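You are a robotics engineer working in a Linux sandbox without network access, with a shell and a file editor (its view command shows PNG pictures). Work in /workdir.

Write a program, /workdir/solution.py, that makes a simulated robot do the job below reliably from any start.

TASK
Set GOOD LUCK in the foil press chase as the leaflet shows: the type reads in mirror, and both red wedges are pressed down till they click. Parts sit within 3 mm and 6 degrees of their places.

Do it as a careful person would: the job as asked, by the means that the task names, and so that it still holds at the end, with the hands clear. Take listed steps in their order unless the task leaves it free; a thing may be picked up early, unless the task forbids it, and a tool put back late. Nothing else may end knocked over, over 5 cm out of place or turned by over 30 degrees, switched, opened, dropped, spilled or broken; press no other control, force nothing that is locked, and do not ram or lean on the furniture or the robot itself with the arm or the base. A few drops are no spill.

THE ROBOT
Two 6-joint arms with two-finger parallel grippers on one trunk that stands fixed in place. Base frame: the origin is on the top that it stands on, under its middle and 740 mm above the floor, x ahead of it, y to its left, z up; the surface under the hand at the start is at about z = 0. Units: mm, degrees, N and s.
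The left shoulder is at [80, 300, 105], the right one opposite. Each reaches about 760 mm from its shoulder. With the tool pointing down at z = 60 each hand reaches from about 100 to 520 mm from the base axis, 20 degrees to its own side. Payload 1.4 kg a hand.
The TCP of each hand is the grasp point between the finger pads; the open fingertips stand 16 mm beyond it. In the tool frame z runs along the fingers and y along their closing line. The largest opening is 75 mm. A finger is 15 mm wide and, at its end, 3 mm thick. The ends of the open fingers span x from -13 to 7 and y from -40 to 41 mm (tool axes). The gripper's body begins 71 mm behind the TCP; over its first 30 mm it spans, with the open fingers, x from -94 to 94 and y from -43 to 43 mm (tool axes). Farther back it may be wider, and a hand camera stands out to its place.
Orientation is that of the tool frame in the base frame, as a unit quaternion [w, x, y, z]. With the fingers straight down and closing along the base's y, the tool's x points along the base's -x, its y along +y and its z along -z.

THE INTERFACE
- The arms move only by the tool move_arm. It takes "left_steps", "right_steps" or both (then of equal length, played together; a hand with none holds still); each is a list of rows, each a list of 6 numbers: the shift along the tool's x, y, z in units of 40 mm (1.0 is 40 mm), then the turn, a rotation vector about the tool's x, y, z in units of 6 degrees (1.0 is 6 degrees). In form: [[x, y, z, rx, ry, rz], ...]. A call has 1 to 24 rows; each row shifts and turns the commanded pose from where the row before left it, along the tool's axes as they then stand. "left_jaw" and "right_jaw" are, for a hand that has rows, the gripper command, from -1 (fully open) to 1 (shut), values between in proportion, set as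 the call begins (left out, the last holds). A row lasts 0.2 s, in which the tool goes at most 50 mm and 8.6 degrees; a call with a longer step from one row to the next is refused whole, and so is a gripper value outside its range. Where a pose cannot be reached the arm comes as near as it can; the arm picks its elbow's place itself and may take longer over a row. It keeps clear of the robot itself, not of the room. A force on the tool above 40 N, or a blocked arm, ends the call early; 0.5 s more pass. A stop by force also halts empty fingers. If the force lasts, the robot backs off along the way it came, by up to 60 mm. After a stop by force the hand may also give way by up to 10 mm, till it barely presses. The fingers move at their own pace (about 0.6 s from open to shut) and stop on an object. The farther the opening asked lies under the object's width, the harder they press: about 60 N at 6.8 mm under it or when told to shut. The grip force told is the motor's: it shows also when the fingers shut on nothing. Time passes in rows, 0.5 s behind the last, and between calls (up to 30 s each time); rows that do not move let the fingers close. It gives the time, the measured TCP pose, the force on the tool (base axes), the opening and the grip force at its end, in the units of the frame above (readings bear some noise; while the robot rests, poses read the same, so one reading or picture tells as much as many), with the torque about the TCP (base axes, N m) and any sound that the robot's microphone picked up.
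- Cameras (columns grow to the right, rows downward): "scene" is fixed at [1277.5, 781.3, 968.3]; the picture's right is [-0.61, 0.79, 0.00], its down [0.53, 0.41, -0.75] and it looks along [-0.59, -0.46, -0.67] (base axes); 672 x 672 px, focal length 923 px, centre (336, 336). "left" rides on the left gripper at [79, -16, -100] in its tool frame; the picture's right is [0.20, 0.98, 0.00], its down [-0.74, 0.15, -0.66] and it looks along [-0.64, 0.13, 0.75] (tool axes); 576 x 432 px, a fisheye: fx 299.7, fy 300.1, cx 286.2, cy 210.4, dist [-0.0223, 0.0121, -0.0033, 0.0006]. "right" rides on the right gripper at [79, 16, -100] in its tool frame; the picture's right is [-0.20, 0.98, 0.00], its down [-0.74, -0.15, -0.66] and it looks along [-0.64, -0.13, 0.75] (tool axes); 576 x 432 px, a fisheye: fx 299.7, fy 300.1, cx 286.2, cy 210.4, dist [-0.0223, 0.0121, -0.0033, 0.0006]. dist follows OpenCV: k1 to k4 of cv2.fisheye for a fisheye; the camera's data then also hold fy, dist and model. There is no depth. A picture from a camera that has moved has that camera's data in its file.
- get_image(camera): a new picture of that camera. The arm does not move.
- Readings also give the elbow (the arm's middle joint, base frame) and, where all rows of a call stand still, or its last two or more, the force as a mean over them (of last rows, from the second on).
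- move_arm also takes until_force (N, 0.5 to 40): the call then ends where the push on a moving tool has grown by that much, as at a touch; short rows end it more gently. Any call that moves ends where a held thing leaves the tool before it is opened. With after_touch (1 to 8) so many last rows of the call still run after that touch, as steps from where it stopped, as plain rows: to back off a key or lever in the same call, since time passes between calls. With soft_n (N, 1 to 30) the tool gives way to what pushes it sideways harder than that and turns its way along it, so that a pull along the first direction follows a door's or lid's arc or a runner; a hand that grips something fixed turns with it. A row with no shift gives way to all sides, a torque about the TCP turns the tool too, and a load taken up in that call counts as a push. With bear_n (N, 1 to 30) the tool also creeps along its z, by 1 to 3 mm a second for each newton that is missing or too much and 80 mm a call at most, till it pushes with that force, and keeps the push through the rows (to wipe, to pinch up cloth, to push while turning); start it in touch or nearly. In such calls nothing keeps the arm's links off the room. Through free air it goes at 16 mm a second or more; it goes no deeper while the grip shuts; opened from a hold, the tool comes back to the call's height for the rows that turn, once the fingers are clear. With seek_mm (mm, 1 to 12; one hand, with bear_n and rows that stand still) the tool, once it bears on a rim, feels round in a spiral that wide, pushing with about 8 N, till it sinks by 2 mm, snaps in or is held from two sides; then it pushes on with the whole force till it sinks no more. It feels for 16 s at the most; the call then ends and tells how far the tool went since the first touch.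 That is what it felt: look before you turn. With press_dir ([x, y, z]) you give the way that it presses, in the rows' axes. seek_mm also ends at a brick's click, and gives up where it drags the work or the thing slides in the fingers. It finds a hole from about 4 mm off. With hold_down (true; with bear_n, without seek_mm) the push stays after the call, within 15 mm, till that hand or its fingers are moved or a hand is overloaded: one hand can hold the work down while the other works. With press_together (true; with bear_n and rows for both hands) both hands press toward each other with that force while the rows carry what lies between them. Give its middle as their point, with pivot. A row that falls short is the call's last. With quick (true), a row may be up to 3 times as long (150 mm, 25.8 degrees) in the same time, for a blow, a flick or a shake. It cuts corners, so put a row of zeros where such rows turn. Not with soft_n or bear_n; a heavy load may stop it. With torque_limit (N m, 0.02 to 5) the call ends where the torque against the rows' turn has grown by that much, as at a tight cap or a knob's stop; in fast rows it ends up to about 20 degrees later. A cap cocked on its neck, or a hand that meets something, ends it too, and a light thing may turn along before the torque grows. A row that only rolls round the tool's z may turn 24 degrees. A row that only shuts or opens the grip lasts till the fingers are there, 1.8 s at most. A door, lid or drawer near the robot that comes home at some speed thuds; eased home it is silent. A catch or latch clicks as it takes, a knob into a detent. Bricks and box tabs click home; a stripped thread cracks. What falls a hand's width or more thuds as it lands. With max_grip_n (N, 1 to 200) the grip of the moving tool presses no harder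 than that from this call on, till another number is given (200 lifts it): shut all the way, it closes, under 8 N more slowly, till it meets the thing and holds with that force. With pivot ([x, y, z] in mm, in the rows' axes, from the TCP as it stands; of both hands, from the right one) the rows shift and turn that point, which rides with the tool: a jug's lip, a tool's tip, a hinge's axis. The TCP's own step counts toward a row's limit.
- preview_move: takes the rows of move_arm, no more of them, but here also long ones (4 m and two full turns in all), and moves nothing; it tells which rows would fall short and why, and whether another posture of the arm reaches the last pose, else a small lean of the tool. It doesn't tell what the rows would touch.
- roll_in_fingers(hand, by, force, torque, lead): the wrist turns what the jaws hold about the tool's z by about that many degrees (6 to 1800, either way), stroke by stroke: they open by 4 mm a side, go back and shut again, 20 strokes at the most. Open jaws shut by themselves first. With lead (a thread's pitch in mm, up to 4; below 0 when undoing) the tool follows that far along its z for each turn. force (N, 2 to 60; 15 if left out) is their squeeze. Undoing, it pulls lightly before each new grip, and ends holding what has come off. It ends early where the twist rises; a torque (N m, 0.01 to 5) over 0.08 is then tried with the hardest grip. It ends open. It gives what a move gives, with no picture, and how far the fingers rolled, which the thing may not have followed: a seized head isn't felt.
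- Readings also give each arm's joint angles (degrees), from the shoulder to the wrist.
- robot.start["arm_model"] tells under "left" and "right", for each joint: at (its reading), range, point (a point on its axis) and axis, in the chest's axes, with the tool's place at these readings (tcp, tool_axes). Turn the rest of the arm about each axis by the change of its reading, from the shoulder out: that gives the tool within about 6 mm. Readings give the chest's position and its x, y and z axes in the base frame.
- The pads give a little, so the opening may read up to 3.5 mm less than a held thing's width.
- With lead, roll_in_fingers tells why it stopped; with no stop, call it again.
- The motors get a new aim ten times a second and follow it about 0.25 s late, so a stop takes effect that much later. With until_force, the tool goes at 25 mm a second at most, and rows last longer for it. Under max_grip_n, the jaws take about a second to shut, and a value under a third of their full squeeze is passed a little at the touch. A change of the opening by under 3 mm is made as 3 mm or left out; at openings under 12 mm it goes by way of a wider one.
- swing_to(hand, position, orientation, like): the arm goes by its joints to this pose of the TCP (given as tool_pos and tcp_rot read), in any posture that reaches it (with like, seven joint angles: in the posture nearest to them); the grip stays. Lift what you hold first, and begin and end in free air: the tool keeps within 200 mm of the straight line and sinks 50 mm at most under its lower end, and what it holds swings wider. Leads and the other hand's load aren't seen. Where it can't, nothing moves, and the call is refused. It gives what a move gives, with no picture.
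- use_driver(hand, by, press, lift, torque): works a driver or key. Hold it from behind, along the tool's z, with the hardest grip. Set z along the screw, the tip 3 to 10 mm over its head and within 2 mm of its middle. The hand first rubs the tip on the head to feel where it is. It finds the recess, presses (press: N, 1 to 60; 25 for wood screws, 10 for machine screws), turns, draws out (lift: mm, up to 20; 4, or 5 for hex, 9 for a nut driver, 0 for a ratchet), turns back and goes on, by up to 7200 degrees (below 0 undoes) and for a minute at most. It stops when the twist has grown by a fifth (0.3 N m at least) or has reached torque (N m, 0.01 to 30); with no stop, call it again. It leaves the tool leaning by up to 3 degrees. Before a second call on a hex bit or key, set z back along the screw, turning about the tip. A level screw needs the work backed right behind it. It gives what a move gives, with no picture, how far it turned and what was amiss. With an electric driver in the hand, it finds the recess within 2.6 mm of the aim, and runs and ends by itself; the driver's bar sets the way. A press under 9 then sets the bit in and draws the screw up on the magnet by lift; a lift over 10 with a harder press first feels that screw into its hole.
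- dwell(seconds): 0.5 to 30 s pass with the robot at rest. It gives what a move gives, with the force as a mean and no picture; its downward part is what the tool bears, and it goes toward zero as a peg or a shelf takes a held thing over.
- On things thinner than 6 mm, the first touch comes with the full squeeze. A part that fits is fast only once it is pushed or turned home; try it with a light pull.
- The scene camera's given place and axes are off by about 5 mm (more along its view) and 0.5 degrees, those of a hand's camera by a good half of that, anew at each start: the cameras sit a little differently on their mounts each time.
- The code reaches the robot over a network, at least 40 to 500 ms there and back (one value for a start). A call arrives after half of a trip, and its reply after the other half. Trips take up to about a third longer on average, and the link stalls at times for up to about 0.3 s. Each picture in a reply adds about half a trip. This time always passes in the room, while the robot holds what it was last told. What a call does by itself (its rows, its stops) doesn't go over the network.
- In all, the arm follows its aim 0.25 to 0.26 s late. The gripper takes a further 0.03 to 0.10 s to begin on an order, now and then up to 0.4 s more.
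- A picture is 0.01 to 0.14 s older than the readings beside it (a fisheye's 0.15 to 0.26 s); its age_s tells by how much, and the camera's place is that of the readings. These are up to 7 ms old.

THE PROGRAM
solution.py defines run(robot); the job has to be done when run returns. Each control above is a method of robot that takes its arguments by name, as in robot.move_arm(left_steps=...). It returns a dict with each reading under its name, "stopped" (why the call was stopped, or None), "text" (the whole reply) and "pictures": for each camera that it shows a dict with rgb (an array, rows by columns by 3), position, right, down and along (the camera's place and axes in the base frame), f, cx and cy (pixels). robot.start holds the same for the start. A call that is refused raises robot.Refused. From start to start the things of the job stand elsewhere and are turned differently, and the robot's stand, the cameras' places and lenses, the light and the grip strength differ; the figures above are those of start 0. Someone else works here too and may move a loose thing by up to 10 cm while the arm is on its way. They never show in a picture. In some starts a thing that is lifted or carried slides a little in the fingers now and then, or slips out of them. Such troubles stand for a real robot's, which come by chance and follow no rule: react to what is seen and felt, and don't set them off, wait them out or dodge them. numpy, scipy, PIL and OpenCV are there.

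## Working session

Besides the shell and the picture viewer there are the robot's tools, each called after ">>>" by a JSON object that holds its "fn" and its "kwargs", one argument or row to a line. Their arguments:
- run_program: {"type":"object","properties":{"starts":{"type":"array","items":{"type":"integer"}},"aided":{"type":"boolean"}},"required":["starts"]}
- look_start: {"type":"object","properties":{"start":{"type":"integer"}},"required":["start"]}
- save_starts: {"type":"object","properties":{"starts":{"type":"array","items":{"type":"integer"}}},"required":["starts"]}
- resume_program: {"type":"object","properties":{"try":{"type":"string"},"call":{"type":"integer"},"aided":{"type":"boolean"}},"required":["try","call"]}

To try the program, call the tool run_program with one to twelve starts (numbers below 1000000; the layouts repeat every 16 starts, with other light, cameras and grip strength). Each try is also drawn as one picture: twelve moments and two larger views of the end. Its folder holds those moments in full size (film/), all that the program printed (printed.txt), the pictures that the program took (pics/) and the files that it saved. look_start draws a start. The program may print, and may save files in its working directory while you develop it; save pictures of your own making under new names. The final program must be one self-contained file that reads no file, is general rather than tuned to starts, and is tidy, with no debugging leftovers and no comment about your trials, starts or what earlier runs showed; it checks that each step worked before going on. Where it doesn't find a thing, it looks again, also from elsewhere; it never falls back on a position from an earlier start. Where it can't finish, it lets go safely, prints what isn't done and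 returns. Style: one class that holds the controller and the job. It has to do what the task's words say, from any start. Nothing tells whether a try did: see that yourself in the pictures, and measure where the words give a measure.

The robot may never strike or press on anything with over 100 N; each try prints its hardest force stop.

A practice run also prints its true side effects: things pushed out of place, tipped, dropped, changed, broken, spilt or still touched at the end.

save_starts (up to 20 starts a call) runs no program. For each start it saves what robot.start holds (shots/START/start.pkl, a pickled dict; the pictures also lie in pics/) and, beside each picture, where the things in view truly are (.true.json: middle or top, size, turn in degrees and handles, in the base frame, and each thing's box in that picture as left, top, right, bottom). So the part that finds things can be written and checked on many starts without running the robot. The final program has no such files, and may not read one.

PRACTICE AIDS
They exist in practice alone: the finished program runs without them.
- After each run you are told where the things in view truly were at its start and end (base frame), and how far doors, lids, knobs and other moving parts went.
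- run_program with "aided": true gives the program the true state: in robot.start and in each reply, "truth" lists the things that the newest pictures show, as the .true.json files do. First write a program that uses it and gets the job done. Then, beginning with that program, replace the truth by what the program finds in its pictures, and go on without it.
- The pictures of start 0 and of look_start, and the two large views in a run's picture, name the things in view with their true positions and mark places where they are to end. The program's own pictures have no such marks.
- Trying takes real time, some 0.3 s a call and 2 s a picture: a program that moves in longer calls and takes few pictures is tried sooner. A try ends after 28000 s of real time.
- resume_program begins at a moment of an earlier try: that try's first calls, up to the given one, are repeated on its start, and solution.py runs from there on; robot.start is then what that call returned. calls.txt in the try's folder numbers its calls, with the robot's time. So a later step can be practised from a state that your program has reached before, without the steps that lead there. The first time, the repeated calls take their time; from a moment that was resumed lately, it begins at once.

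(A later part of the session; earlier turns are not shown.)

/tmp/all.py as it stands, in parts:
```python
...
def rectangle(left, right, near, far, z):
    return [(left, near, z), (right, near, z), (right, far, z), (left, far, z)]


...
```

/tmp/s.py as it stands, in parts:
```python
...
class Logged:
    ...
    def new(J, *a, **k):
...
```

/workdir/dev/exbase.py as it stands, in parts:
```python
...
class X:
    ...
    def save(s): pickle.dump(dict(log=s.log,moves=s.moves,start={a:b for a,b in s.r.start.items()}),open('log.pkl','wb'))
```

>>> {"fn": "run_program", "kwargs": {
  "starts": [200,201,202,203,204,205,206,207,208,209,210,211]
}}

```text
start 200: the program ran to its end; ended at 887 s after 465 calls; force stops 0; side effects: none; picture: runs/056_start200/film.png
truly, at the start (base frame, mm): line spacing bar middle [126.0, 181.0, 5.0], turned 173.0 degrees; end spacer middle [305.0, -271.0, 10.0], turned 123.0 degrees; letter g type block middle [384.0, -1.0, 12.0], turned -71.0 degrees; letter o type block middle [420.0, 396.0, 12.0], turned 61.0 degrees; letter o type block middle [375.0, 163.0, 12.0], turned -89.0 degrees; letter d type block middle [179.0, 101.0, 12.0], turned 161.0 degrees; end spacer middle [109.0, -169.0, 10.0], turned -147.0 degrees; letter l type block middle [223.0, 355.0, 12.0], turned 104.0 degrees; letter u type block middle [310.0, -89.0, 12.0], turned 169.0 degrees; letter c type block middle [365.0, 388.0, 12.0], turned 105.0 degrees; letter k type block middle [354.0, 260.0, 12.0], turned 20.0 degrees; locking wedge middle [174.0, -180.0, 7.0], turned -24.0 degrees; locking wedge middle [400.0, -119.0, 7.0], turned 19.0 degrees; letter t type block middle [310.0, -170.0, 12.0], turned -94.0 degrees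; letter e type block middle [250.0, 210.0, 12.0], turned -90.0 degrees; leaflet middle [610.0, 58.0, 133.0], turned -90.0 degrees
truly, at the end (base frame, mm): line spacing bar middle [285.0, 50.0, 11.0], turned 90.0 degrees; end spacer middle [263.0, -2.0, 16.0], turned -90.0 degrees; letter g type block middle [307.0, 15.0, 18.0], turned -90.0 degrees; letter o type block middle [307.0, 60.0, 18.0], turned -90.0 degrees; letter o type block middle [307.0, 37.0, 18.0], turned -90.0 degrees; letter d type block middle [307.0, 82.0, 18.0], turned -90.0 degrees; end spacer middle [307.0, -2.0, 16.0], turned -90.0 degrees; letter l type block middle [263.0, 13.0, 18.0], turned -90.0 degrees; letter u type block middle [263.0, 35.0, 18.0], turned -90.0 degrees; letter c type block middle [263.0, 57.0, 18.0], turned -90.0 degrees; letter k type block middle [263.0, 81.0, 18.0], turned -90.0 degrees; locking wedge middle [263.0, 101.0, 17.0], turned -90.0 degrees; locking wedge middle [307.0, 101.0, 17.0], turned -90.0 degrees; letter e type block middle [250.0, 210.0, 12.0], turned -90.0 degrees; letter t type block middle [310.0, -170.0, 12.0], turned -94.0 degrees; leaflet middle [610.0, 58.0, 133.0], turned -90.0 degrees
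Trouble with the bar: out of reach.
GOOD LUCK is set, and both wedges have clicked.

start 201: the program ran to its end; ended at 916 s after 545 calls; force stops 0; side effects: none; picture: runs/056_start201/film.png
truly, at the start (base frame, mm): line spacing bar middle [300.0, 310.0, 5.0], turned -39.0 degrees; end spacer middle [405.0, -100.0, 10.0], turned 138.0 degrees; letter g type block middle [421.0, 309.0, 12.0], turned 90.0 degrees; letter o type block middle [150.0, 22.0, 12.0], turned -2.0 degrees; letter o type block middle [403.0, -355.0, 12.0], turned 93.0 degrees; letter d type block middle [149.0, 87.0, 12.0], turned -24.0 degrees; end spacer middle [280.0, -296.0, 10.0], turned 39.0 degrees; letter l type block middle [95.0, 151.0, 12.0], turned 24.0 degrees; letter u type block middle [422.0, -195.0, 12.0], turned -52.0 degrees; letter c type block middle [156.0, 225.0, 12.0], turned 83.0 degrees; letter k type block middle [482.0, 220.0, 12.0], turned -47.0 degrees; locking wedge middle [188.0, 150.0, 7.0], turned 11.0 degrees; locking wedge middle [279.0, -139.0, 7.0], turned 61.0 degrees; letter t type block middle [310.0, -220.0, 12.0], turned -94.0 degrees; letter e type block middle [250.0, 160.0, 12.0], turned -90.0 degrees; leaflet middle [596.0, -89.0, 133.0], turned -91.0 degrees
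truly, at the end (base frame, mm): line spacing bar middle [285.0, 0.0, 11.0], turned -90.0 degrees; end spacer middle [263.0, -52.0, 16.0], turned -90.0 degrees; letter g type block middle [307.0, -35.0, 18.0], turned -90.0 degrees; letter o type block middle [307.0, -13.0, 18.0], turned 90.0 degrees; letter o type block middle [307.0, 10.0, 18.0], turned 90.0 degrees; letter d type block middle [307.0, 32.0, 18.0], turned -90.0 degrees; end spacer middle [307.0, -52.0, 16.0], turned 90.0 degrees; letter l type block middle [263.0, -37.0, 18.0], turned -90.0 degrees; letter u type block middle [263.0, -15.0, 18.0], turned -90.0 degrees; letter c type block middle [263.0, 7.0, 18.0], turned -90.0 degrees; letter k type block middle [263.0, 31.0, 18.0], turned -90.0 degrees; locking wedge middle [263.0, 51.0, 17.0], turned 90.0 degrees; locking wedge middle [307.0, 51.0, 17.0], turned 90.0 degrees; letter t type block middle [310.0, -220.0, 12.0], turned -94.0 degrees; letter e type block middle [250.0, 160.0, 12.0], turned -90.0 degrees; leaflet middle [596.0, -89.0, 133.0], turned -91.0 degrees
GOOD LUCK is set, and both wedges have clicked.

start 202: the program ran to its end; ended at 874 s after 529 calls; force stops 0; side effects: none; picture: runs/056_start202/film.png
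truly, at the start (base frame, mm): line spacing bar middle [154.0, 209.0, 5.0], turned 66.0 degrees; end spacer middle [235.0, -243.0, 10.0], turned -150.0 degrees; letter g type block middle [462.0, -47.0, 12.0], turned -24.0 degrees; letter o type block middle [378.0, -13.0, 12.0], turned -111.0 degrees; letter o type block middle [306.0, -333.0, 12.0], turned -131.0 degrees; letter d type block middle [81.0, -58.0, 12.0], turned 113.0 degrees; end spacer middle [410.0, -297.0, 10.0], turned -148.0 degrees; letter l type block middle [425.0, -1.0, 12.0], turned 88.0 degrees; letter u type block middle [369.0, -130.0, 12.0], turned -48.0 degrees; letter c type block middle [405.0, 118.0, 12.0], turned 6.0 degrees; letter k type block middle [189.0, 1.0, 12.0], turned -166.0 degrees; locking wedge middle [240.0, -133.0, 7.0], turned 167.0 degrees; locking wedge middle [194.0, -194.0, 7.0], turned 21.0 degrees; letter t type block middle [310.0, -220.0, 12.0], turned -94.0 degrees; letter e type block middle [250.0, 160.0, 12.0], turned -90.0 degrees; leaflet middle [610.0, 50.0, 133.0], turned -86.0 degrees
truly, at the end (base frame, mm): line spacing bar middle [285.0, 0.0, 11.0], turned -90.0 degrees; end spacer middle [307.0, -52.0, 16.0], turned -90.0 degrees; letter g type block middle [307.0, -35.0, 18.0], turned -90.0 degrees; letter o type block middle [307.0, -13.0, 18.0], turned -90.0 degrees; letter o type block middle [307.0, 10.0, 18.0], turned -90.0 degrees; letter d type block middle [307.0, 32.0, 18.0], turned -90.0 degrees; end spacer middle [263.0, -52.0, 16.0], turned -90.0 degrees; letter l type block middle [263.0, -37.0, 18.0], turned -90.0 degrees; letter u type block middle [263.0, -15.0, 18.0], turned -90.0 degrees; letter c type block middle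 [263.0, 7.0, 18.0], turned -90.0 degrees; letter k type block middle [263.0, 31.0, 18.0], turned -90.0 degrees; locking wedge middle [307.0, 51.0, 17.0], turned -90.0 degrees; locking wedge middle [263.0, 51.0, 17.0], turned 90.0 degrees; letter t type block middle [310.0, -220.0, 12.0], turned -94.0 degrees; letter e type block middle [250.0, 160.0, 12.0], turned -90.0 degrees; leaflet middle [610.0, 50.0, 133.0], turned -86.0 degrees
GOOD LUCK is set, and both wedges have clicked.

start 203: the program ran to its end; ended at 1103 s after 589 calls; force stops 0; side effects: none; picture: runs/056_start203/film.png
truly, at the start (base frame, mm): line spacing bar middle [178.0, -62.0, 5.0], turned -174.0 degrees; end spacer middle [466.0, -27.0, 10.0], turned -71.0 degrees; letter g type block middle [194.0, -144.0, 12.0], turned -107.0 degrees; letter o type block middle [390.0, -17.0, 12.0], turned -51.0 degrees; letter o type block middle [337.0, -9.0, 12.0], turned -87.0 degrees; letter d type block middle [611.0, -202.0, 12.0], turned -56.0 degrees; end spacer middle [665.0, -62.0, 10.0], turned -62.0 degrees; letter l type block middle [302.0, -203.0, 12.0], turned 14.0 degrees; letter u type block middle [480.0, -264.0, 12.0], turned 45.0 degrees; letter c type block middle [165.0, 1.0, 12.0], turned -120.0 degrees; letter k type block middle [415.0, -266.0, 12.0], turned 82.0 degrees; locking wedge middle [541.0, -19.0, 7.0], turned 99.0 degrees; locking wedge middle [560.0, -119.0, 7.0], turned -54.0 degrees; leaflet middle [472.0, 169.0, 133.0], turned 8.0 degrees; letter e type block middle [240.0, -150.0, 12.0], turned 0.0 degrees; letter t type block middle [620.0, -90.0, 12.0], turned -4.0 degrees
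truly, at the end (base frame, mm): line spacing bar middle [400.0, -115.0, 11.0], turned -180.0 degrees; end spacer middle [452.0, -93.0, 16.0], turned -180.0 degrees; letter g type block middle [435.0, -93.0, 18.0], turned 0.0 degrees; letter o type block middle [413.0, -93.0, 18.0], turned 0.0 degrees; letter o type block middle [390.0, -93.0, 18.0], turned -180.0 degrees; letter d type block middle [367.0, -93.0, 18.0], turned 0.0 degrees; end spacer middle [452.0, -137.0, 16.0], turned 0.0 degrees; letter l type block middle [437.0, -137.0, 18.0], turned 0.0 degrees; letter u type block middle [415.0, -137.0, 18.0], turned 0.0 degrees; letter c type block middle [393.0, -137.0, 18.0], turned 0.0 degrees; letter k type block middle [369.0, -137.0, 18.0], turned 0.0 degrees; locking wedge middle [349.0, -137.0, 17.0], turned 180.0 degrees; locking wedge middle [349.0, -93.0, 17.0], turned -180.0 degrees; letter e type block middle [240.0, -150.0, 12.0], turned 0.0 degrees; leaflet middle [472.0, 169.0, 133.0], turned 8.0 degrees; leaflet middle [400.0, 621.0, 133.0], turned -180.0 degrees
GOOD LUCK is set, and both wedges have clicked.

start 204: the program ran to its end; ended at 851 s after 516 calls; force stops 0; side effects: none; picture: runs/056_start204/film.png
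truly, at the start (base frame, mm): line spacing bar middle [194.0, 108.0, 5.0], turned -89.0 degrees; end spacer middle [258.0, -254.0, 10.0], turned 103.0 degrees; letter g type block middle [123.0, 125.0, 12.0], turned 86.0 degrees; letter o type block middle [380.0, 276.0, 12.0], turned -63.0 degrees; letter o type block middle [336.0, -297.0, 12.0], turned 175.0 degrees; letter d type block middle [226.0, -138.0, 12.0], turned 38.0 degrees; end spacer middle [305.0, 143.0, 10.0], turned 33.0 degrees; letter l type block middle [226.0, -210.0, 12.0], turned -44.0 degrees; letter u type block middle [392.0, -2.0, 12.0], turned -164.0 degrees; letter c type block middle [139.0, 198.0, 12.0], turned -12.0 degrees; letter k type block middle [223.0, 328.0, 12.0], turned -169.0 degrees; locking wedge middle [378.0, -102.0, 7.0], turned 116.0 degrees; locking wedge middle [352.0, -193.0, 7.0], turned 171.0 degrees; letter t type block middle [310.0, -220.0, 12.0], turned -94.0 degrees; letter e type block middle [250.0, 160.0, 12.0], turned -90.0 degrees; leaflet middle [554.0, 3.0, 133.0], turned -83.0 degrees
truly, at the end (base frame, mm): line spacing bar middle [285.0, 0.0, 11.0], turned -90.0 degrees; end spacer middle [263.0, -52.0, 16.0], turned -90.0 degrees; letter g type block middle [307.0, -35.0, 18.0], turned -90.0 degrees; letter o type block middle [307.0, 10.0, 18.0], turned -90.0 degrees; letter o type block middle [307.0, -13.0, 18.0], turned -90.0 degrees; letter d type block middle [307.0, 32.0, 18.0], turned -90.0 degrees; end spacer middle [307.0, -52.0, 16.0], turned -90.0 degrees; letter l type block middle [263.0, -37.0, 18.0], turned -90.0 degrees; letter u type block middle [263.0, -15.0, 18.0], turned -90.0 degrees; letter c type block middle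 [263.0, 7.0, 18.0], turned -90.0 degrees; letter k type block middle [263.0, 31.0, 18.0], turned -89.0 degrees; locking wedge middle [307.0, 51.0, 17.0], turned 91.0 degrees; locking wedge middle [263.0, 51.0, 17.0], turned 90.0 degrees; letter t type block middle [310.0, -220.0, 12.0], turned -94.0 degrees; letter e type block middle [250.0, 160.0, 12.0], turned -90.0 degrees; leaflet middle [554.0, 3.0, 133.0], turned -83.0 degrees
GOOD LUCK is set, and both wedges have clicked.

start 205: the program ran to its end; ended at 1053 s after 637 calls; force stops 0; side effects: none; picture: runs/056_start205/film.png
truly, at the start (base frame, mm): line spacing bar middle [589.0, 315.0, 5.0], turned -9.0 degrees; end spacer middle [309.0, 220.0, 10.0], turned 20.0 degrees; letter g type block middle [514.0, 72.0, 12.0], turned 160.0 degrees; letter o type block middle [449.0, 331.0, 12.0], turned -107.0 degrees; letter o type block middle [471.0, 287.0, 12.0], turned 73.0 degrees; letter d type block middle [230.0, 323.0, 12.0], turned 87.0 degrees; end spacer middle [307.0, 115.0, 10.0], turned 172.0 degrees; letter l type block middle [659.0, 187.0, 12.0], turned 104.0 degrees; letter u type block middle [65.0, 123.0, 12.0], turned -174.0 degrees; letter c type block middle [753.0, 182.0, 12.0], turned 179.0 degrees; letter k type block middle [711.0, 153.0, 12.0], turned 99.0 degrees; locking wedge middle [113.0, 43.0, 7.0], turned 131.0 degrees; locking wedge middle [137.0, 183.0, 7.0], turned -154.0 degrees; leaflet middle [440.0, -133.0, 133.0], turned 171.0 degrees; letter t type block middle [230.0, 140.0, 12.0], turned 176.0 degrees; letter e type block middle [610.0, 200.0, 12.0], turned 180.0 degrees
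truly, at the end (base frame, mm): line spacing bar middle [450.0, 165.0, 11.0], turned 0.0 degrees; end spacer middle [398.0, 187.0, 16.0], turned 0.0 degrees; letter g type block middle [415.0, 143.0, 18.0], turned -180.0 degrees; letter o type block middle [460.0, 143.0, 18.0], turned -180.0 degrees; letter o type block middle [437.0, 143.0, 18.0], turned 0.0 degrees; letter d type block middle [483.0, 143.0, 18.0], turned -180.0 degrees; end spacer middle [398.0, 143.0, 16.0], turned -180.0 degrees; letter l type block middle [413.0, 187.0, 18.0], turned -180.0 degrees; letter u type block middle [435.0, 187.0, 18.0], turned -180.0 degrees; letter c type block middle [457.0, 187.0, 18.0], turned -180.0 degrees; letter k type block middle [481.0, 187.0, 18.0], turned -180.0 degrees; locking wedge middle [501.0, 143.0, 17.0], turned 0.0 degrees; locking wedge middle [501.0, 187.0, 17.0], turned 0.0 degrees; letter t type block middle [230.0, 140.0, 12.0], turned 176.0 degrees; leaflet middle [440.0, -133.0, 133.0], turned 171.0 degrees; leaflet middle [450.0, -571.0, 133.0], turned 0.0 degrees
Trouble with the bar: it would not go in.
Trouble with the C: the arm fell short.
GOOD LUCK is set, and both wedges have clicked.

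start 206: the program ran to its end; ended at 822 s after 546 calls; force stops 0; side effects: none; picture: runs/056_start206/film.png
truly, at the start (base frame, mm): line spacing bar middle [349.0, 146.0, 5.0], turned -41.0 degrees; end spacer middle [371.0, -109.0, 10.0], turned -30.0 degrees; letter g type block middle [111.0, 228.0, 12.0], turned -72.0 degrees; letter o type block middle [403.0, -10.0, 12.0], turned -4.0 degrees; letter o type block middle [138.0, 2.0, 12.0], turned 105.0 degrees; letter d type block middle [356.0, -356.0, 12.0], turned -68.0 degrees; end spacer middle [139.0, -90.0, 10.0], turned 17.0 degrees; letter l type block middle [251.0, -168.0, 12.0], turned -148.0 degrees; letter u type block middle [424.0, -295.0, 12.0], turned -10.0 degrees; letter c type block middle [145.0, 104.0, 12.0], turned -117.0 degrees; letter k type block middle [258.0, 325.0, 12.0], turned 90.0 degrees; locking wedge middle [244.0, -353.0, 7.0], turned -91.0 degrees; locking wedge middle [372.0, -57.0, 7.0], turned -69.0 degrees; letter t type block middle [260.0, -220.0, 12.0], turned -94.0 degrees; letter e type block middle [200.0, 160.0, 12.0], turned -90.0 degrees; leaflet middle [562.0, 49.0, 133.0], turned -97.0 degrees
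truly, at the end (base frame, mm): line spacing bar middle [235.0, 0.0, 11.0], turned -90.0 degrees; end spacer middle [213.0, -52.0, 16.0], turned 90.0 degrees; letter g type block middle [257.0, -35.0, 18.0], turned -90.0 degrees; letter o type block middle [257.0, -13.0, 18.0], turned 90.0 degrees; letter o type block middle [257.0, 10.0, 18.0], turned 90.0 degrees; letter d type block middle [257.0, 32.0, 18.0], turned -90.0 degrees; end spacer middle [257.0, -52.0, 16.0], turned 90.0 degrees; letter l type block middle [213.0, -37.0, 18.0], turned -90.0 degrees; letter u type block middle [213.0, -15.0, 18.0], turned -90.0 degrees; letter c type block middle [213.0, 7.0, 18.0], turned -90.0 degrees; letter k type block middle [213.0, 31.0, 18.0], turned -90.0 degrees; locking wedge middle [213.0, 51.0, 17.0], turned -90.0 degrees; locking wedge middle [257.0, 51.0, 17.0], turned -90.0 degrees; letter t type block middle [260.0, -220.0, 12.0], turned -94.0 degrees; letter e type block middle [200.0, 160.0, 12.0], turned -90.0 degrees; leaflet middle [562.0, 49.0, 133.0], turned -97.0 degrees
GOOD LUCK is set, and both wedges have clicked.

start 207: the program ran to its end; ended at 874 s after 494 calls; force stops 0; side effects: none; picture: runs/056_start207/film.png
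truly, at the start (base frame, mm): line spacing bar middle [115.0, 16.0, 5.0], turned 54.0 degrees; end spacer middle [279.0, -355.0, 10.0], turned -145.0 degrees; letter g type block middle [412.0, 287.0, 12.0], turned -77.0 degrees; letter o type block middle [393.0, -88.0, 12.0], turned -145.0 degrees; letter o type block middle [394.0, 216.0, 12.0], turned -173.0 degrees; letter d type block middle [280.0, -165.0, 12.0], turned 86.0 degrees; end spacer middle [351.0, -273.0, 10.0], turned 1.0 degrees; letter l type block middle [434.0, 103.0, 12.0], turned 174.0 degrees; letter u type block middle [487.0, -214.0, 12.0], turned 141.0 degrees; letter c type block middle [359.0, -9.0, 12.0], turned 8.0 degrees; letter k type block middle [108.0, 131.0, 12.0], turned -48.0 degrees; locking wedge middle [439.0, -11.0, 7.0], turned -115.0 degrees; locking wedge middle [313.0, 148.0, 7.0], turned -155.0 degrees; letter t type block middle [310.0, -220.0, 12.0], turned -94.0 degrees; letter e type block middle [250.0, 160.0, 12.0], turned -90.0 degrees; leaflet middle [577.0, 70.0, 133.0], turned -89.0 degrees
truly, at the end (base frame, mm): line spacing bar middle [285.0, 0.0, 11.0], turned 90.0 degrees; end spacer middle [263.0, -52.0, 16.0], turned -90.0 degrees; letter g type block middle [307.0, -35.0, 18.0], turned -90.0 degrees; letter o type block middle [307.0, -13.0, 18.0], turned -90.0 degrees; letter o type block middle [307.0, 10.0, 18.0], turned 90.0 degrees; letter d type block middle [307.0, 32.0, 18.0], turned -90.0 degrees; end spacer middle [307.0, -52.0, 16.0], turned 90.0 degrees; letter l type block middle [263.0, -37.0, 18.0], turned -90.0 degrees; letter u type block middle [263.0, -15.0, 18.0], turned -90.0 degrees; letter c type block middle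 [263.0, 7.0, 18.0], turned -90.0 degrees; letter k type block middle [263.0, 31.0, 18.0], turned -90.0 degrees; locking wedge middle [307.0, 51.0, 17.0], turned 90.0 degrees; locking wedge middle [263.0, 51.0, 17.0], turned 91.0 degrees; letter t type block middle [310.0, -220.0, 12.0], turned -94.0 degrees; letter e type block middle [250.0, 160.0, 12.0], turned -90.0 degrees; leaflet middle [577.0, 70.0, 133.0], turned -89.0 degrees
GOOD LUCK is set, and both wedges have clicked.

start 208: the program ran to its end; ended at 1140 s after 636 calls; force stops 0; side effects: none; picture: runs/056_start208/film.png
truly, at the start (base frame, mm): line spacing bar middle [796.0, 248.0, 5.0], turned -29.0 degrees; end spacer middle [299.0, 209.0, 10.0], turned 18.0 degrees; letter g type block middle [501.0, 42.0, 12.0], turned -46.0 degrees; letter o type block middle [703.0, 166.0, 12.0], turned -119.0 degrees; letter o type block middle [338.0, -5.0, 12.0], turned -145.0 degrees; letter d type block middle [445.0, 78.0, 12.0], turned 150.0 degrees; end spacer middle [220.0, 56.0, 10.0], turned 100.0 degrees; letter l type block middle [490.0, 345.0, 12.0], turned -11.0 degrees; letter u type block middle [105.0, 79.0, 12.0], turned 27.0 degrees; letter c type block middle [551.0, 95.0, 12.0], turned -80.0 degrees; letter k type block middle [652.0, 7.0, 12.0], turned -165.0 degrees; locking wedge middle [175.0, 189.0, 7.0], turned -71.0 degrees; locking wedge middle [350.0, 264.0, 7.0], turned 55.0 degrees; leaflet middle [479.0, -148.0, 133.0], turned 180.0 degrees; letter t type block middle [230.0, 140.0, 12.0], turned 176.0 degrees; letter e type block middle [610.0, 200.0, 12.0], turned 180.0 degrees
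truly, at the end (base frame, mm): line spacing bar middle [450.0, 165.0, 11.0], turned 0.0 degrees; end spacer middle [398.0, 187.0, 16.0], turned 0.0 degrees; letter g type block middle [415.0, 143.0, 18.0], turned -180.0 degrees; letter o type block middle [460.0, 143.0, 18.0], turned 0.0 degrees; letter o type block middle [437.0, 143.0, 18.0], turned -180.0 degrees; letter d type block middle [482.0, 143.0, 18.0], turned -180.0 degrees; end spacer middle [398.0, 143.0, 16.0], turned -180.0 degrees; letter l type block middle [413.0, 187.0, 18.0], turned -180.0 degrees; letter u type block middle [435.0, 187.0, 18.0], turned -180.0 degrees; letter c type block middle [457.0, 187.0, 18.0], turned -180.0 degrees; letter k type block middle [481.0, 187.0, 18.0], turned -180.0 degrees; locking wedge middle [501.0, 187.0, 17.0], turned -180.0 degrees; locking wedge middle [501.0, 143.0, 17.0], turned -180.0 degrees; letter t type block middle [230.0, 140.0, 12.0], turned 176.0 degrees; leaflet middle [479.0, -148.0, 133.0], turned 180.0 degrees; leaflet middle [450.0, -571.0, 133.0], turned 0.0 degrees
Trouble with the wedge: no free way.
Trouble with the wedge: no free way.
GOOD LUCK is set, and both wedges have clicked.

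start 209: the program ran to its end; ended at 771 s after 514 calls; force stops 0; side effects: none; picture: runs/056_start209/film.png
truly, at the start (base frame, mm): line spacing bar middle [338.0, 232.0, 5.0], turned -6.0 degrees; end spacer middle [340.0, -314.0, 10.0], turned 30.0 degrees; letter g type block middle [129.0, 378.0, 12.0], turned 61.0 degrees; letter o type block middle [312.0, 132.0, 12.0], turned 108.0 degrees; letter o type block middle [137.0, 110.0, 12.0], turned 176.0 degrees; letter d type block middle [387.0, -148.0, 12.0], turned -97.0 degrees; end spacer middle [349.0, 5.0, 10.0], turned 83.0 degrees; letter l type block middle [138.0, 173.0, 12.0], turned -34.0 degrees; letter u type block middle [108.0, -31.0, 12.0], turned -105.0 degrees; letter c type block middle [304.0, 385.0, 12.0], turned 88.0 degrees; letter k type block middle [264.0, 137.0, 12.0], turned -112.0 degrees; locking wedge middle [316.0, -144.0, 7.0], turned -35.0 degrees; locking wedge middle [352.0, 75.0, 7.0], turned 108.0 degrees; letter t type block middle [260.0, -220.0, 12.0], turned -94.0 degrees; letter e type block middle [200.0, 160.0, 12.0], turned -90.0 degrees; leaflet middle [557.0, -31.0, 133.0], turned -97.0 degrees
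truly, at the end (base frame, mm): line spacing bar middle [235.0, 0.0, 11.0], turned -90.0 degrees; end spacer middle [213.0, -52.0, 16.0], turned 90.0 degrees; letter g type block middle [257.0, -35.0, 18.0], turned -90.0 degrees; letter o type block middle [257.0, 10.0, 18.0], turned 90.0 degrees; letter o type block middle [257.0, -13.0, 18.0], turned -90.0 degrees; letter d type block middle [257.0, 32.0, 18.0], turned -90.0 degrees; end spacer middle [257.0, -52.0, 16.0], turned 90.0 degrees; letter l type block middle [213.0, -37.0, 18.0], turned -90.0 degrees; letter u type block middle [213.0, -15.0, 18.0], turned -90.0 degrees; letter c type block middle [213.0, 7.0, 18.0], turned -90.0 degrees; letter k type block middle [213.0, 31.0, 18.0], turned -90.0 degrees; locking wedge middle [213.0, 51.0, 17.0], turned 90.0 degrees; locking wedge middle [257.0, 51.0, 17.0], turned -90.0 degrees; letter t type block middle [260.0, -220.0, 12.0], turned -94.0 degrees; leaflet middle [557.0, -31.0, 133.0], turned -97.0 degrees
Trouble with the C: the C slipped out of the fingers.
GOOD LUCK is set, and both wedges have clicked.

start 210: the program ran to its end; ended at 799 s after 506 calls; force stops 0; side effects: none; picture: runs/056_start210/film.png
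truly, at the start (base frame, mm): line spacing bar middle [153.0, 199.0, 5.0], turned 23.0 degrees; end spacer middle [143.0, -279.0, 10.0], turned -128.0 degrees; letter g type block middle [384.0, 130.0, 12.0], turned 94.0 degrees; letter o type block middle [202.0, 130.0, 12.0], turned -171.0 degrees; letter o type block middle [149.0, 82.0, 12.0], turned -154.0 degrees; letter d type block middle [192.0, -320.0, 12.0], turned -116.0 degrees; end spacer middle [150.0, -17.0, 10.0], turned -30.0 degrees; letter l type block middle [346.0, 175.0, 12.0], turned -51.0 degrees; letter u type block middle [228.0, -121.0, 12.0], turned 82.0 degrees; letter c type block middle [420.0, 1.0, 12.0], turned 31.0 degrees; letter k type block middle [234.0, 343.0, 12.0], turned -16.0 degrees; locking wedge middle [411.0, -81.0, 7.0], turned 122.0 degrees; locking wedge middle [408.0, -288.0, 7.0], turned 159.0 degrees; letter t type block middle [310.0, -220.0, 12.0], turned -94.0 degrees; letter e type block middle [250.0, 160.0, 12.0], turned -90.0 degrees; leaflet middle [589.0, -33.0, 133.0], turned -85.0 degrees
truly, at the end (base frame, mm): line spacing bar middle [285.0, 0.0, 11.0], turned -90.0 degrees; end spacer middle [263.0, -52.0, 16.0], turned -90.0 degrees; letter g type block middle [307.0, -35.0, 18.0], turned -90.0 degrees; letter o type block middle [307.0, 10.0, 18.0], turned -90.0 degrees; letter o type block middle [307.0, -13.0, 18.0], turned -90.0 degrees; letter d type block middle [307.0, 32.0, 18.0], turned -90.0 degrees; end spacer middle [307.0, -52.0, 16.0], turned 90.0 degrees; letter l type block middle [263.0, -37.0, 18.0], turned -90.0 degrees; letter u type block middle [263.0, -15.0, 18.0], turned -90.0 degrees; letter c type block middle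 [263.0, 7.0, 18.0], turned -90.0 degrees; letter k type block middle [263.0, 31.0, 18.0], turned -90.0 degrees; locking wedge middle [263.0, 51.0, 17.0], turned 90.0 degrees; locking wedge middle [307.0, 51.0, 17.0], turned 90.0 degrees; letter t type block middle [310.0, -220.0, 12.0], turned -94.0 degrees; letter e type block middle [250.0, 160.0, 12.0], turned -90.0 degrees; leaflet middle [589.0, -33.0, 133.0], turned -85.0 degrees
GOOD LUCK is set, and both wedges have clicked.

start 211: the program ran to its end; ended at 1306 s after 628 calls; force stops 0; side effects: none; picture: runs/056_start211/film.png
truly, at the start (base frame, mm): line spacing bar middle [204.0, 118.0, 5.0], turned -29.0 degrees; end spacer middle [449.0, -510.0, 10.0], turned 30.0 degrees; letter g type block middle [308.0, -87.0, 12.0], turned 57.0 degrees; letter o type block middle [112.0, -30.0, 12.0], turned -150.0 degrees; letter o type block middle [466.0, -347.0, 12.0], turned -165.0 degrees; letter d type block middle [619.0, -521.0, 12.0], turned -119.0 degrees; end spacer middle [460.0, -158.0, 10.0], turned -2.0 degrees; letter l type block middle [162.0, -111.0, 12.0], turned 34.0 degrees; letter u type block middle [555.0, -245.0, 12.0], turned -148.0 degrees; letter c type block middle [497.0, -187.0, 12.0], turned -74.0 degrees; letter k type block middle [352.0, -57.0, 12.0], turned 169.0 degrees; locking wedge middle [707.0, -346.0, 7.0], turned 90.0 degrees; locking wedge middle [473.0, -560.0, 7.0], turned -27.0 degrees; letter t type block middle [516.0, -361.0, 12.0], turned -49.0 degrees; letter e type block middle [205.0, -134.0, 12.0], turned -45.0 degrees; leaflet middle [520.0, 59.0, 133.0], turned -51.0 degrees
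truly, at the end (base frame, mm): line spacing bar middle [343.0, -223.0, 11.0], turned -45.0 degrees; end spacer middle [364.0, -276.0, 16.0], turned -45.0 degrees; letter g type block middle [383.0, -232.0, 18.0], turned -45.0 degrees; letter o type block middle [351.0, -200.0, 18.0], turned 135.0 degrees; letter o type block middle [367.0, -216.0, 18.0], turned 135.0 degrees; letter d type block middle [336.0, -184.0, 18.0], turned -45.0 degrees; end spacer middle [396.0, -244.0, 16.0], turned -45.0 degrees; letter l type block middle [354.0, -264.0, 18.0], turned -45.0 degrees; letter u type block middle [338.0, -249.0, 18.0], turned -45.0 degrees; letter c type block middle [322.0, -233.0, 18.0], turned -45.0 degrees; letter k type block middle [305.0, -217.0, 18.0], turned -45.0 degrees; locking wedge middle [291.0, -202.0, 17.0], turned 136.0 degrees; locking wedge middle [322.0, -171.0, 17.0], turned 135.0 degrees; letter e type block middle [205.0, -134.0, 12.0], turned -45.0 degrees; letter t type block middle [516.0, -361.0, 12.0], turned -49.0 degrees; leaflet middle [520.0, 59.0, 133.0], turned -51.0 degrees
Trouble with the U: the U slipped out of the fingers.
GOOD LUCK is set, and both wedges have clicked.
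```

```bash
cd /workdir && ls runs/056_start200 runs/056_start200/film && python - <<'E'
from PIL import Image, ImageDraw
import glob,os
W,H=576,432
sheet=Image.new('RGB',(W*3,H*2))
for half,starts in enumerate((range(200,206),range(206,212))):
    sheet=Image.new('RGB',(W*3,H*2))
    for i,s in enumerate(starts):
        ps=sorted(p for p in glob.glob(f'runs/056_start{s}/pics/*.png') if 'scene' not in p)
        im=Image.open(ps[-1]).convert('RGB')
        d=ImageDraw.Draw(im); d.rectangle((0,0,150,14),fill='black'); d.text((2,2),f'{s} {os.path.basename(ps[-1])}',fill='white')
        sheet.paste(im,((i%3)*W,(i//3)*H))
    sheet.save(f'dev/end056_{half}.png')
E
```

```text
runs/056_start200:
calls.txt
film
film.png
pics
printed.txt
solution.py

runs/056_start200/film:
00_0s.png
01_35s.png
02_73s.png
03_96s.png
04_141s.png
05_208s.png
06_289s.png
07_406s.png
08_567s.png
09_666s.png
10_780s.png
11_887s.png
```

View /workdir/dev/end056_0.png

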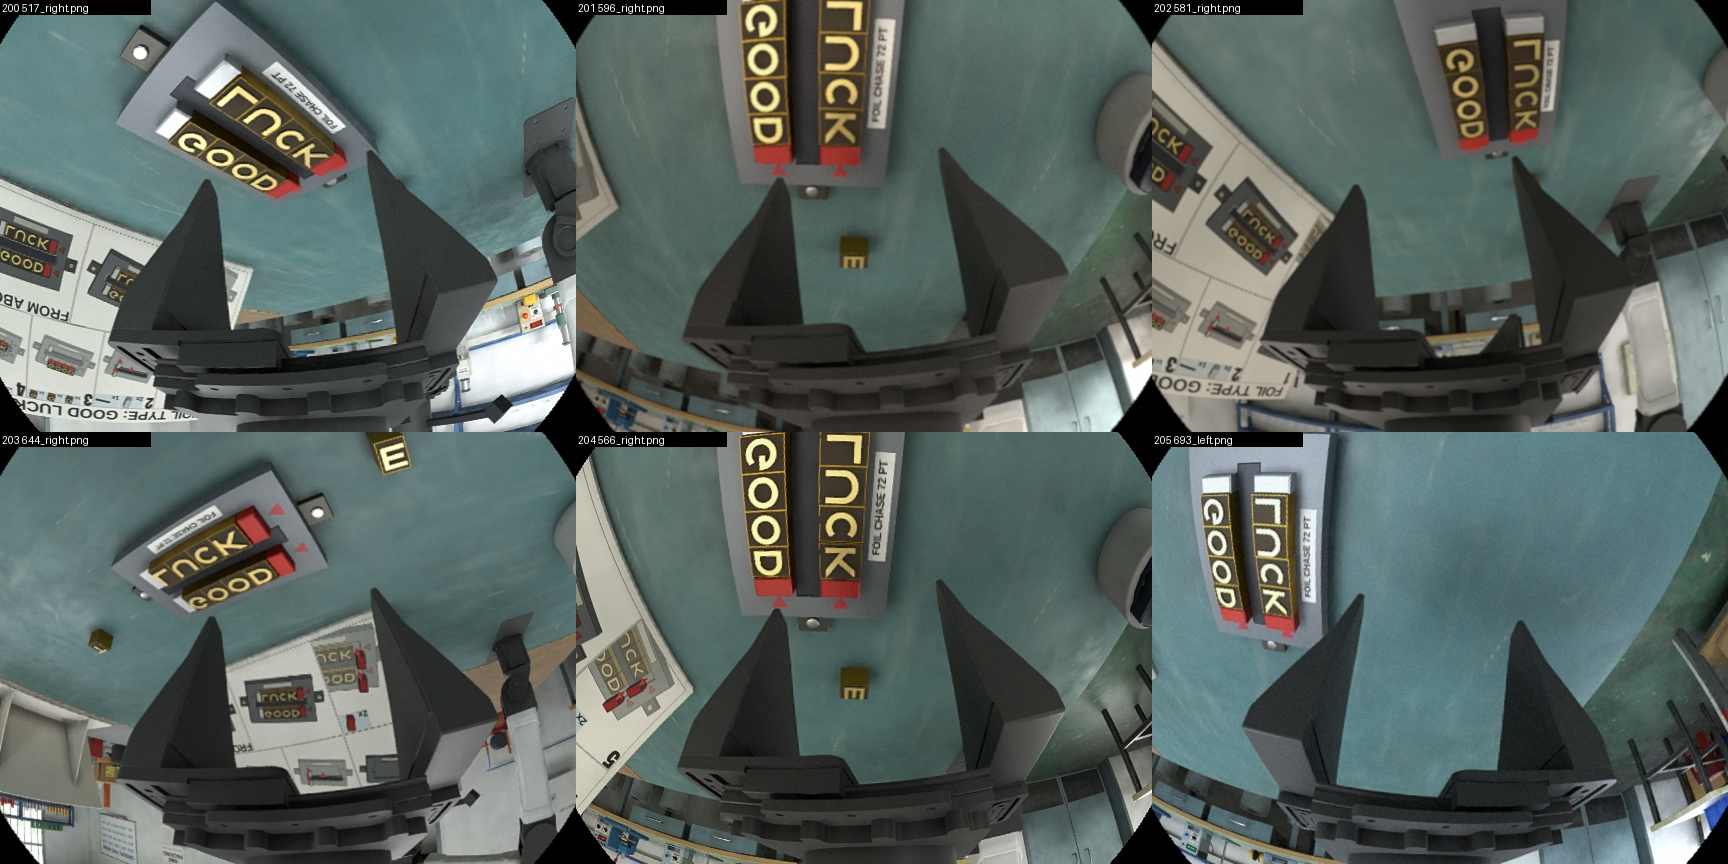

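View /workdir/dev/end056_1.png

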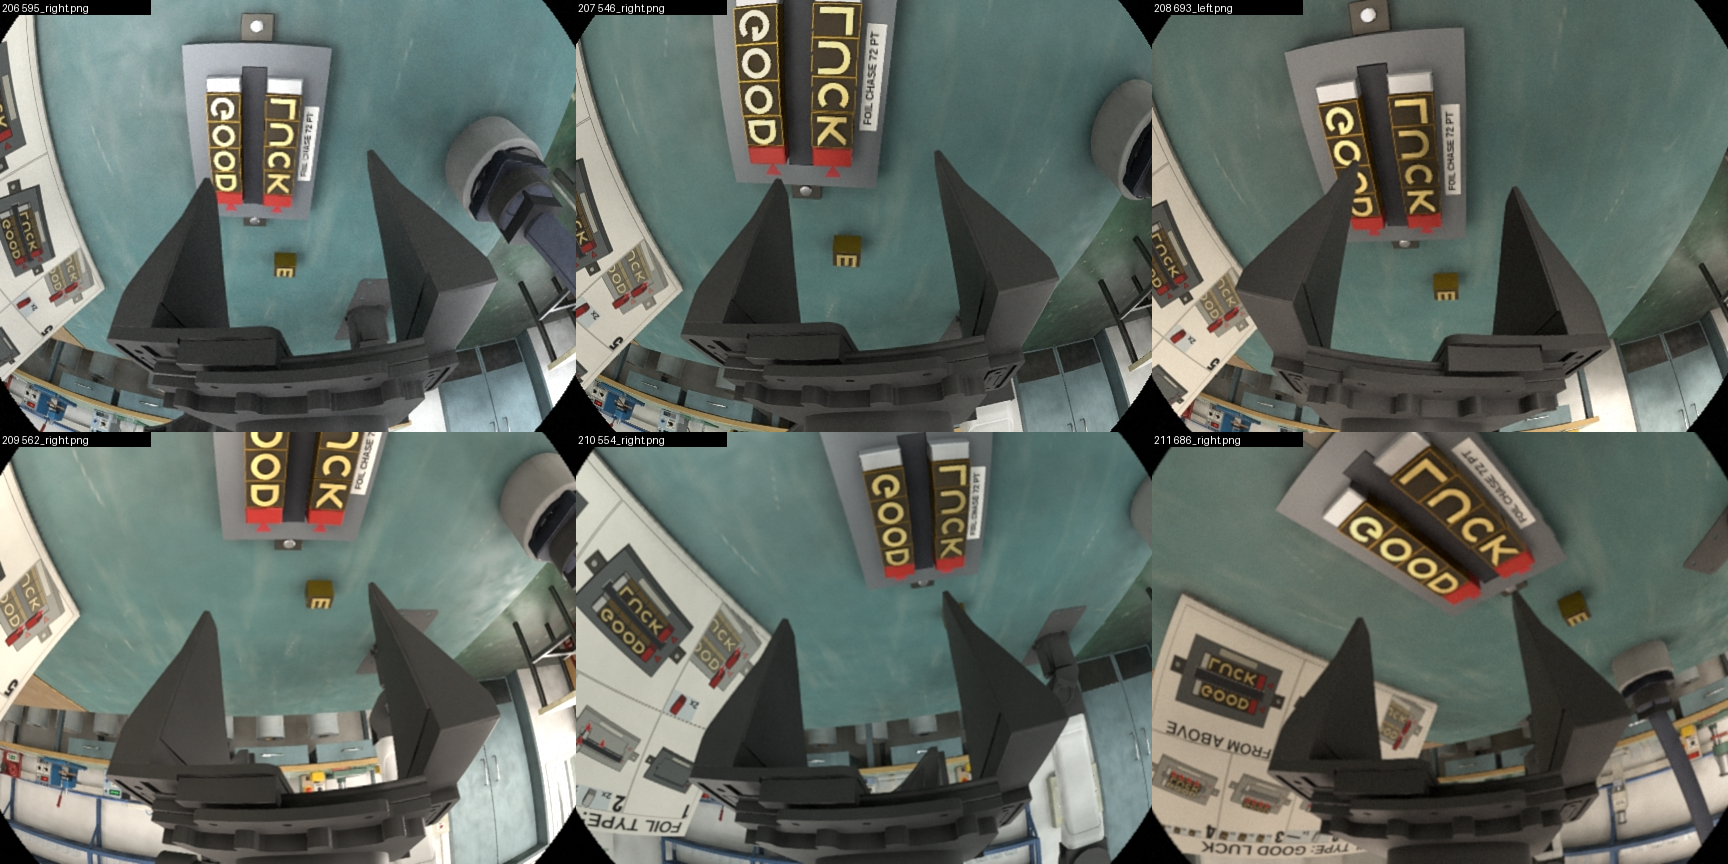

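View /workdir/runs/056_start209/film.png

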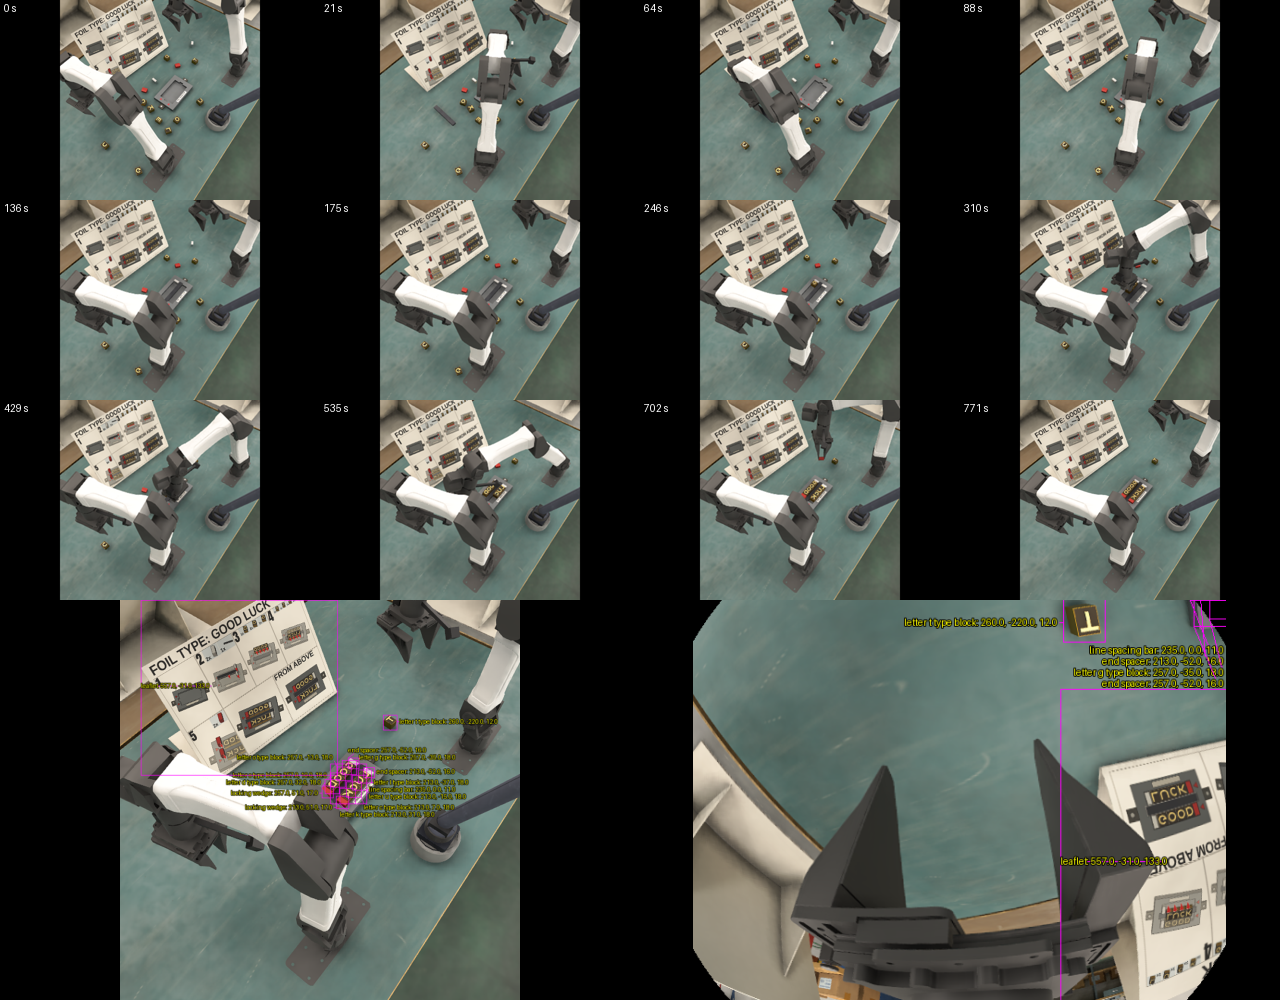

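```bash
cd /workdir && head -c 900 runs/056_start205/calls.txt; echo; echo ----; for s in $(seq 200 211); do echo "$s: snaps $(grep -ci 'snap\|click' runs/056_start$s/calls.txt) thud $(grep -ci 'thud' runs/056_start$s/calls.txt) stopped $(grep -ci 'stop' runs/056_start$s/calls.txt) short $(grep -ci 'short\|block' runs/056_start$s/calls.txt)"; done; grep -i 'short\|block\|stop\|thud' runs/056_start205/calls.txt | cut -c1-250 | head -10; cmp solution.py runs/056_start205/solution.py && echo same
```

```text
1 0.2 s get_image
2 0.5 s get_image
3 0.9 s get_image
4 8.4 s move_arm
5 10.4 s move_arm
6 10.6 s get_image
7 14.3 s move_arm
8 14.4 s get_image
9 19.2 s move_arm
10 19.4 s get_image
11 24.3 s move_arm
12 24.5 s get_image
13 25.6 s preview_move
14 30.1 s move_arm
15 30.3 s get_image
16 31.7 s preview_move
17 35.2 s move_arm
18 35.4 s get_image
19 39.5 s move_arm
20 39.7 s get_image
21 43.7 s move_arm
22 43.9 s get_image
23 45.0 s preview_move
24 47.4 s move_arm
25 47.5 s get_image
26 53.2 s move_arm
27 53.4 s get_image
28 54.9 s preview_move
29 60.4 s move_arm
30 60.6 s get_image
31 62.0 s preview_move
32 67.2 s move_arm
33 68.5 s move_arm
34 68.6 s get_image
35 71.0 s move_arm
36 71.2 s get_image
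37 72.4 s move_arm
38 73.5 s move_arm
39 74.6 s move_arm
40 74.8 s get_image
41 76.1 s move_arm
42 76.2 s get_image
43 77.5 s move_arm
44 79.4 s move_arm
45 82.0 s move_arm
46 82.1 s get_image

----
200: snaps 0 thud 0 stopped 0 short 0
201: snaps 0 thud 0 stopped 0 short 0
202: snaps 0 thud 0 stopped 0 short 0
203: snaps 0 thud 0 stopped 0 short 0
204: snaps 0 thud 0 stopped 0 short 0
205: snaps 0 thud 0 stopped 0 short 0
206: snaps 0 thud 0 stopped 0 short 0
207: snaps 0 thud 0 stopped 0 short 0
208: snaps 0 thud 0 stopped 0 short 0
209: snaps 0 thud 0 stopped 0 short 0
210: snaps 0 thud 0 stopped 0 short 0
211: snaps 0 thud 0 stopped 0 short 0
same
```

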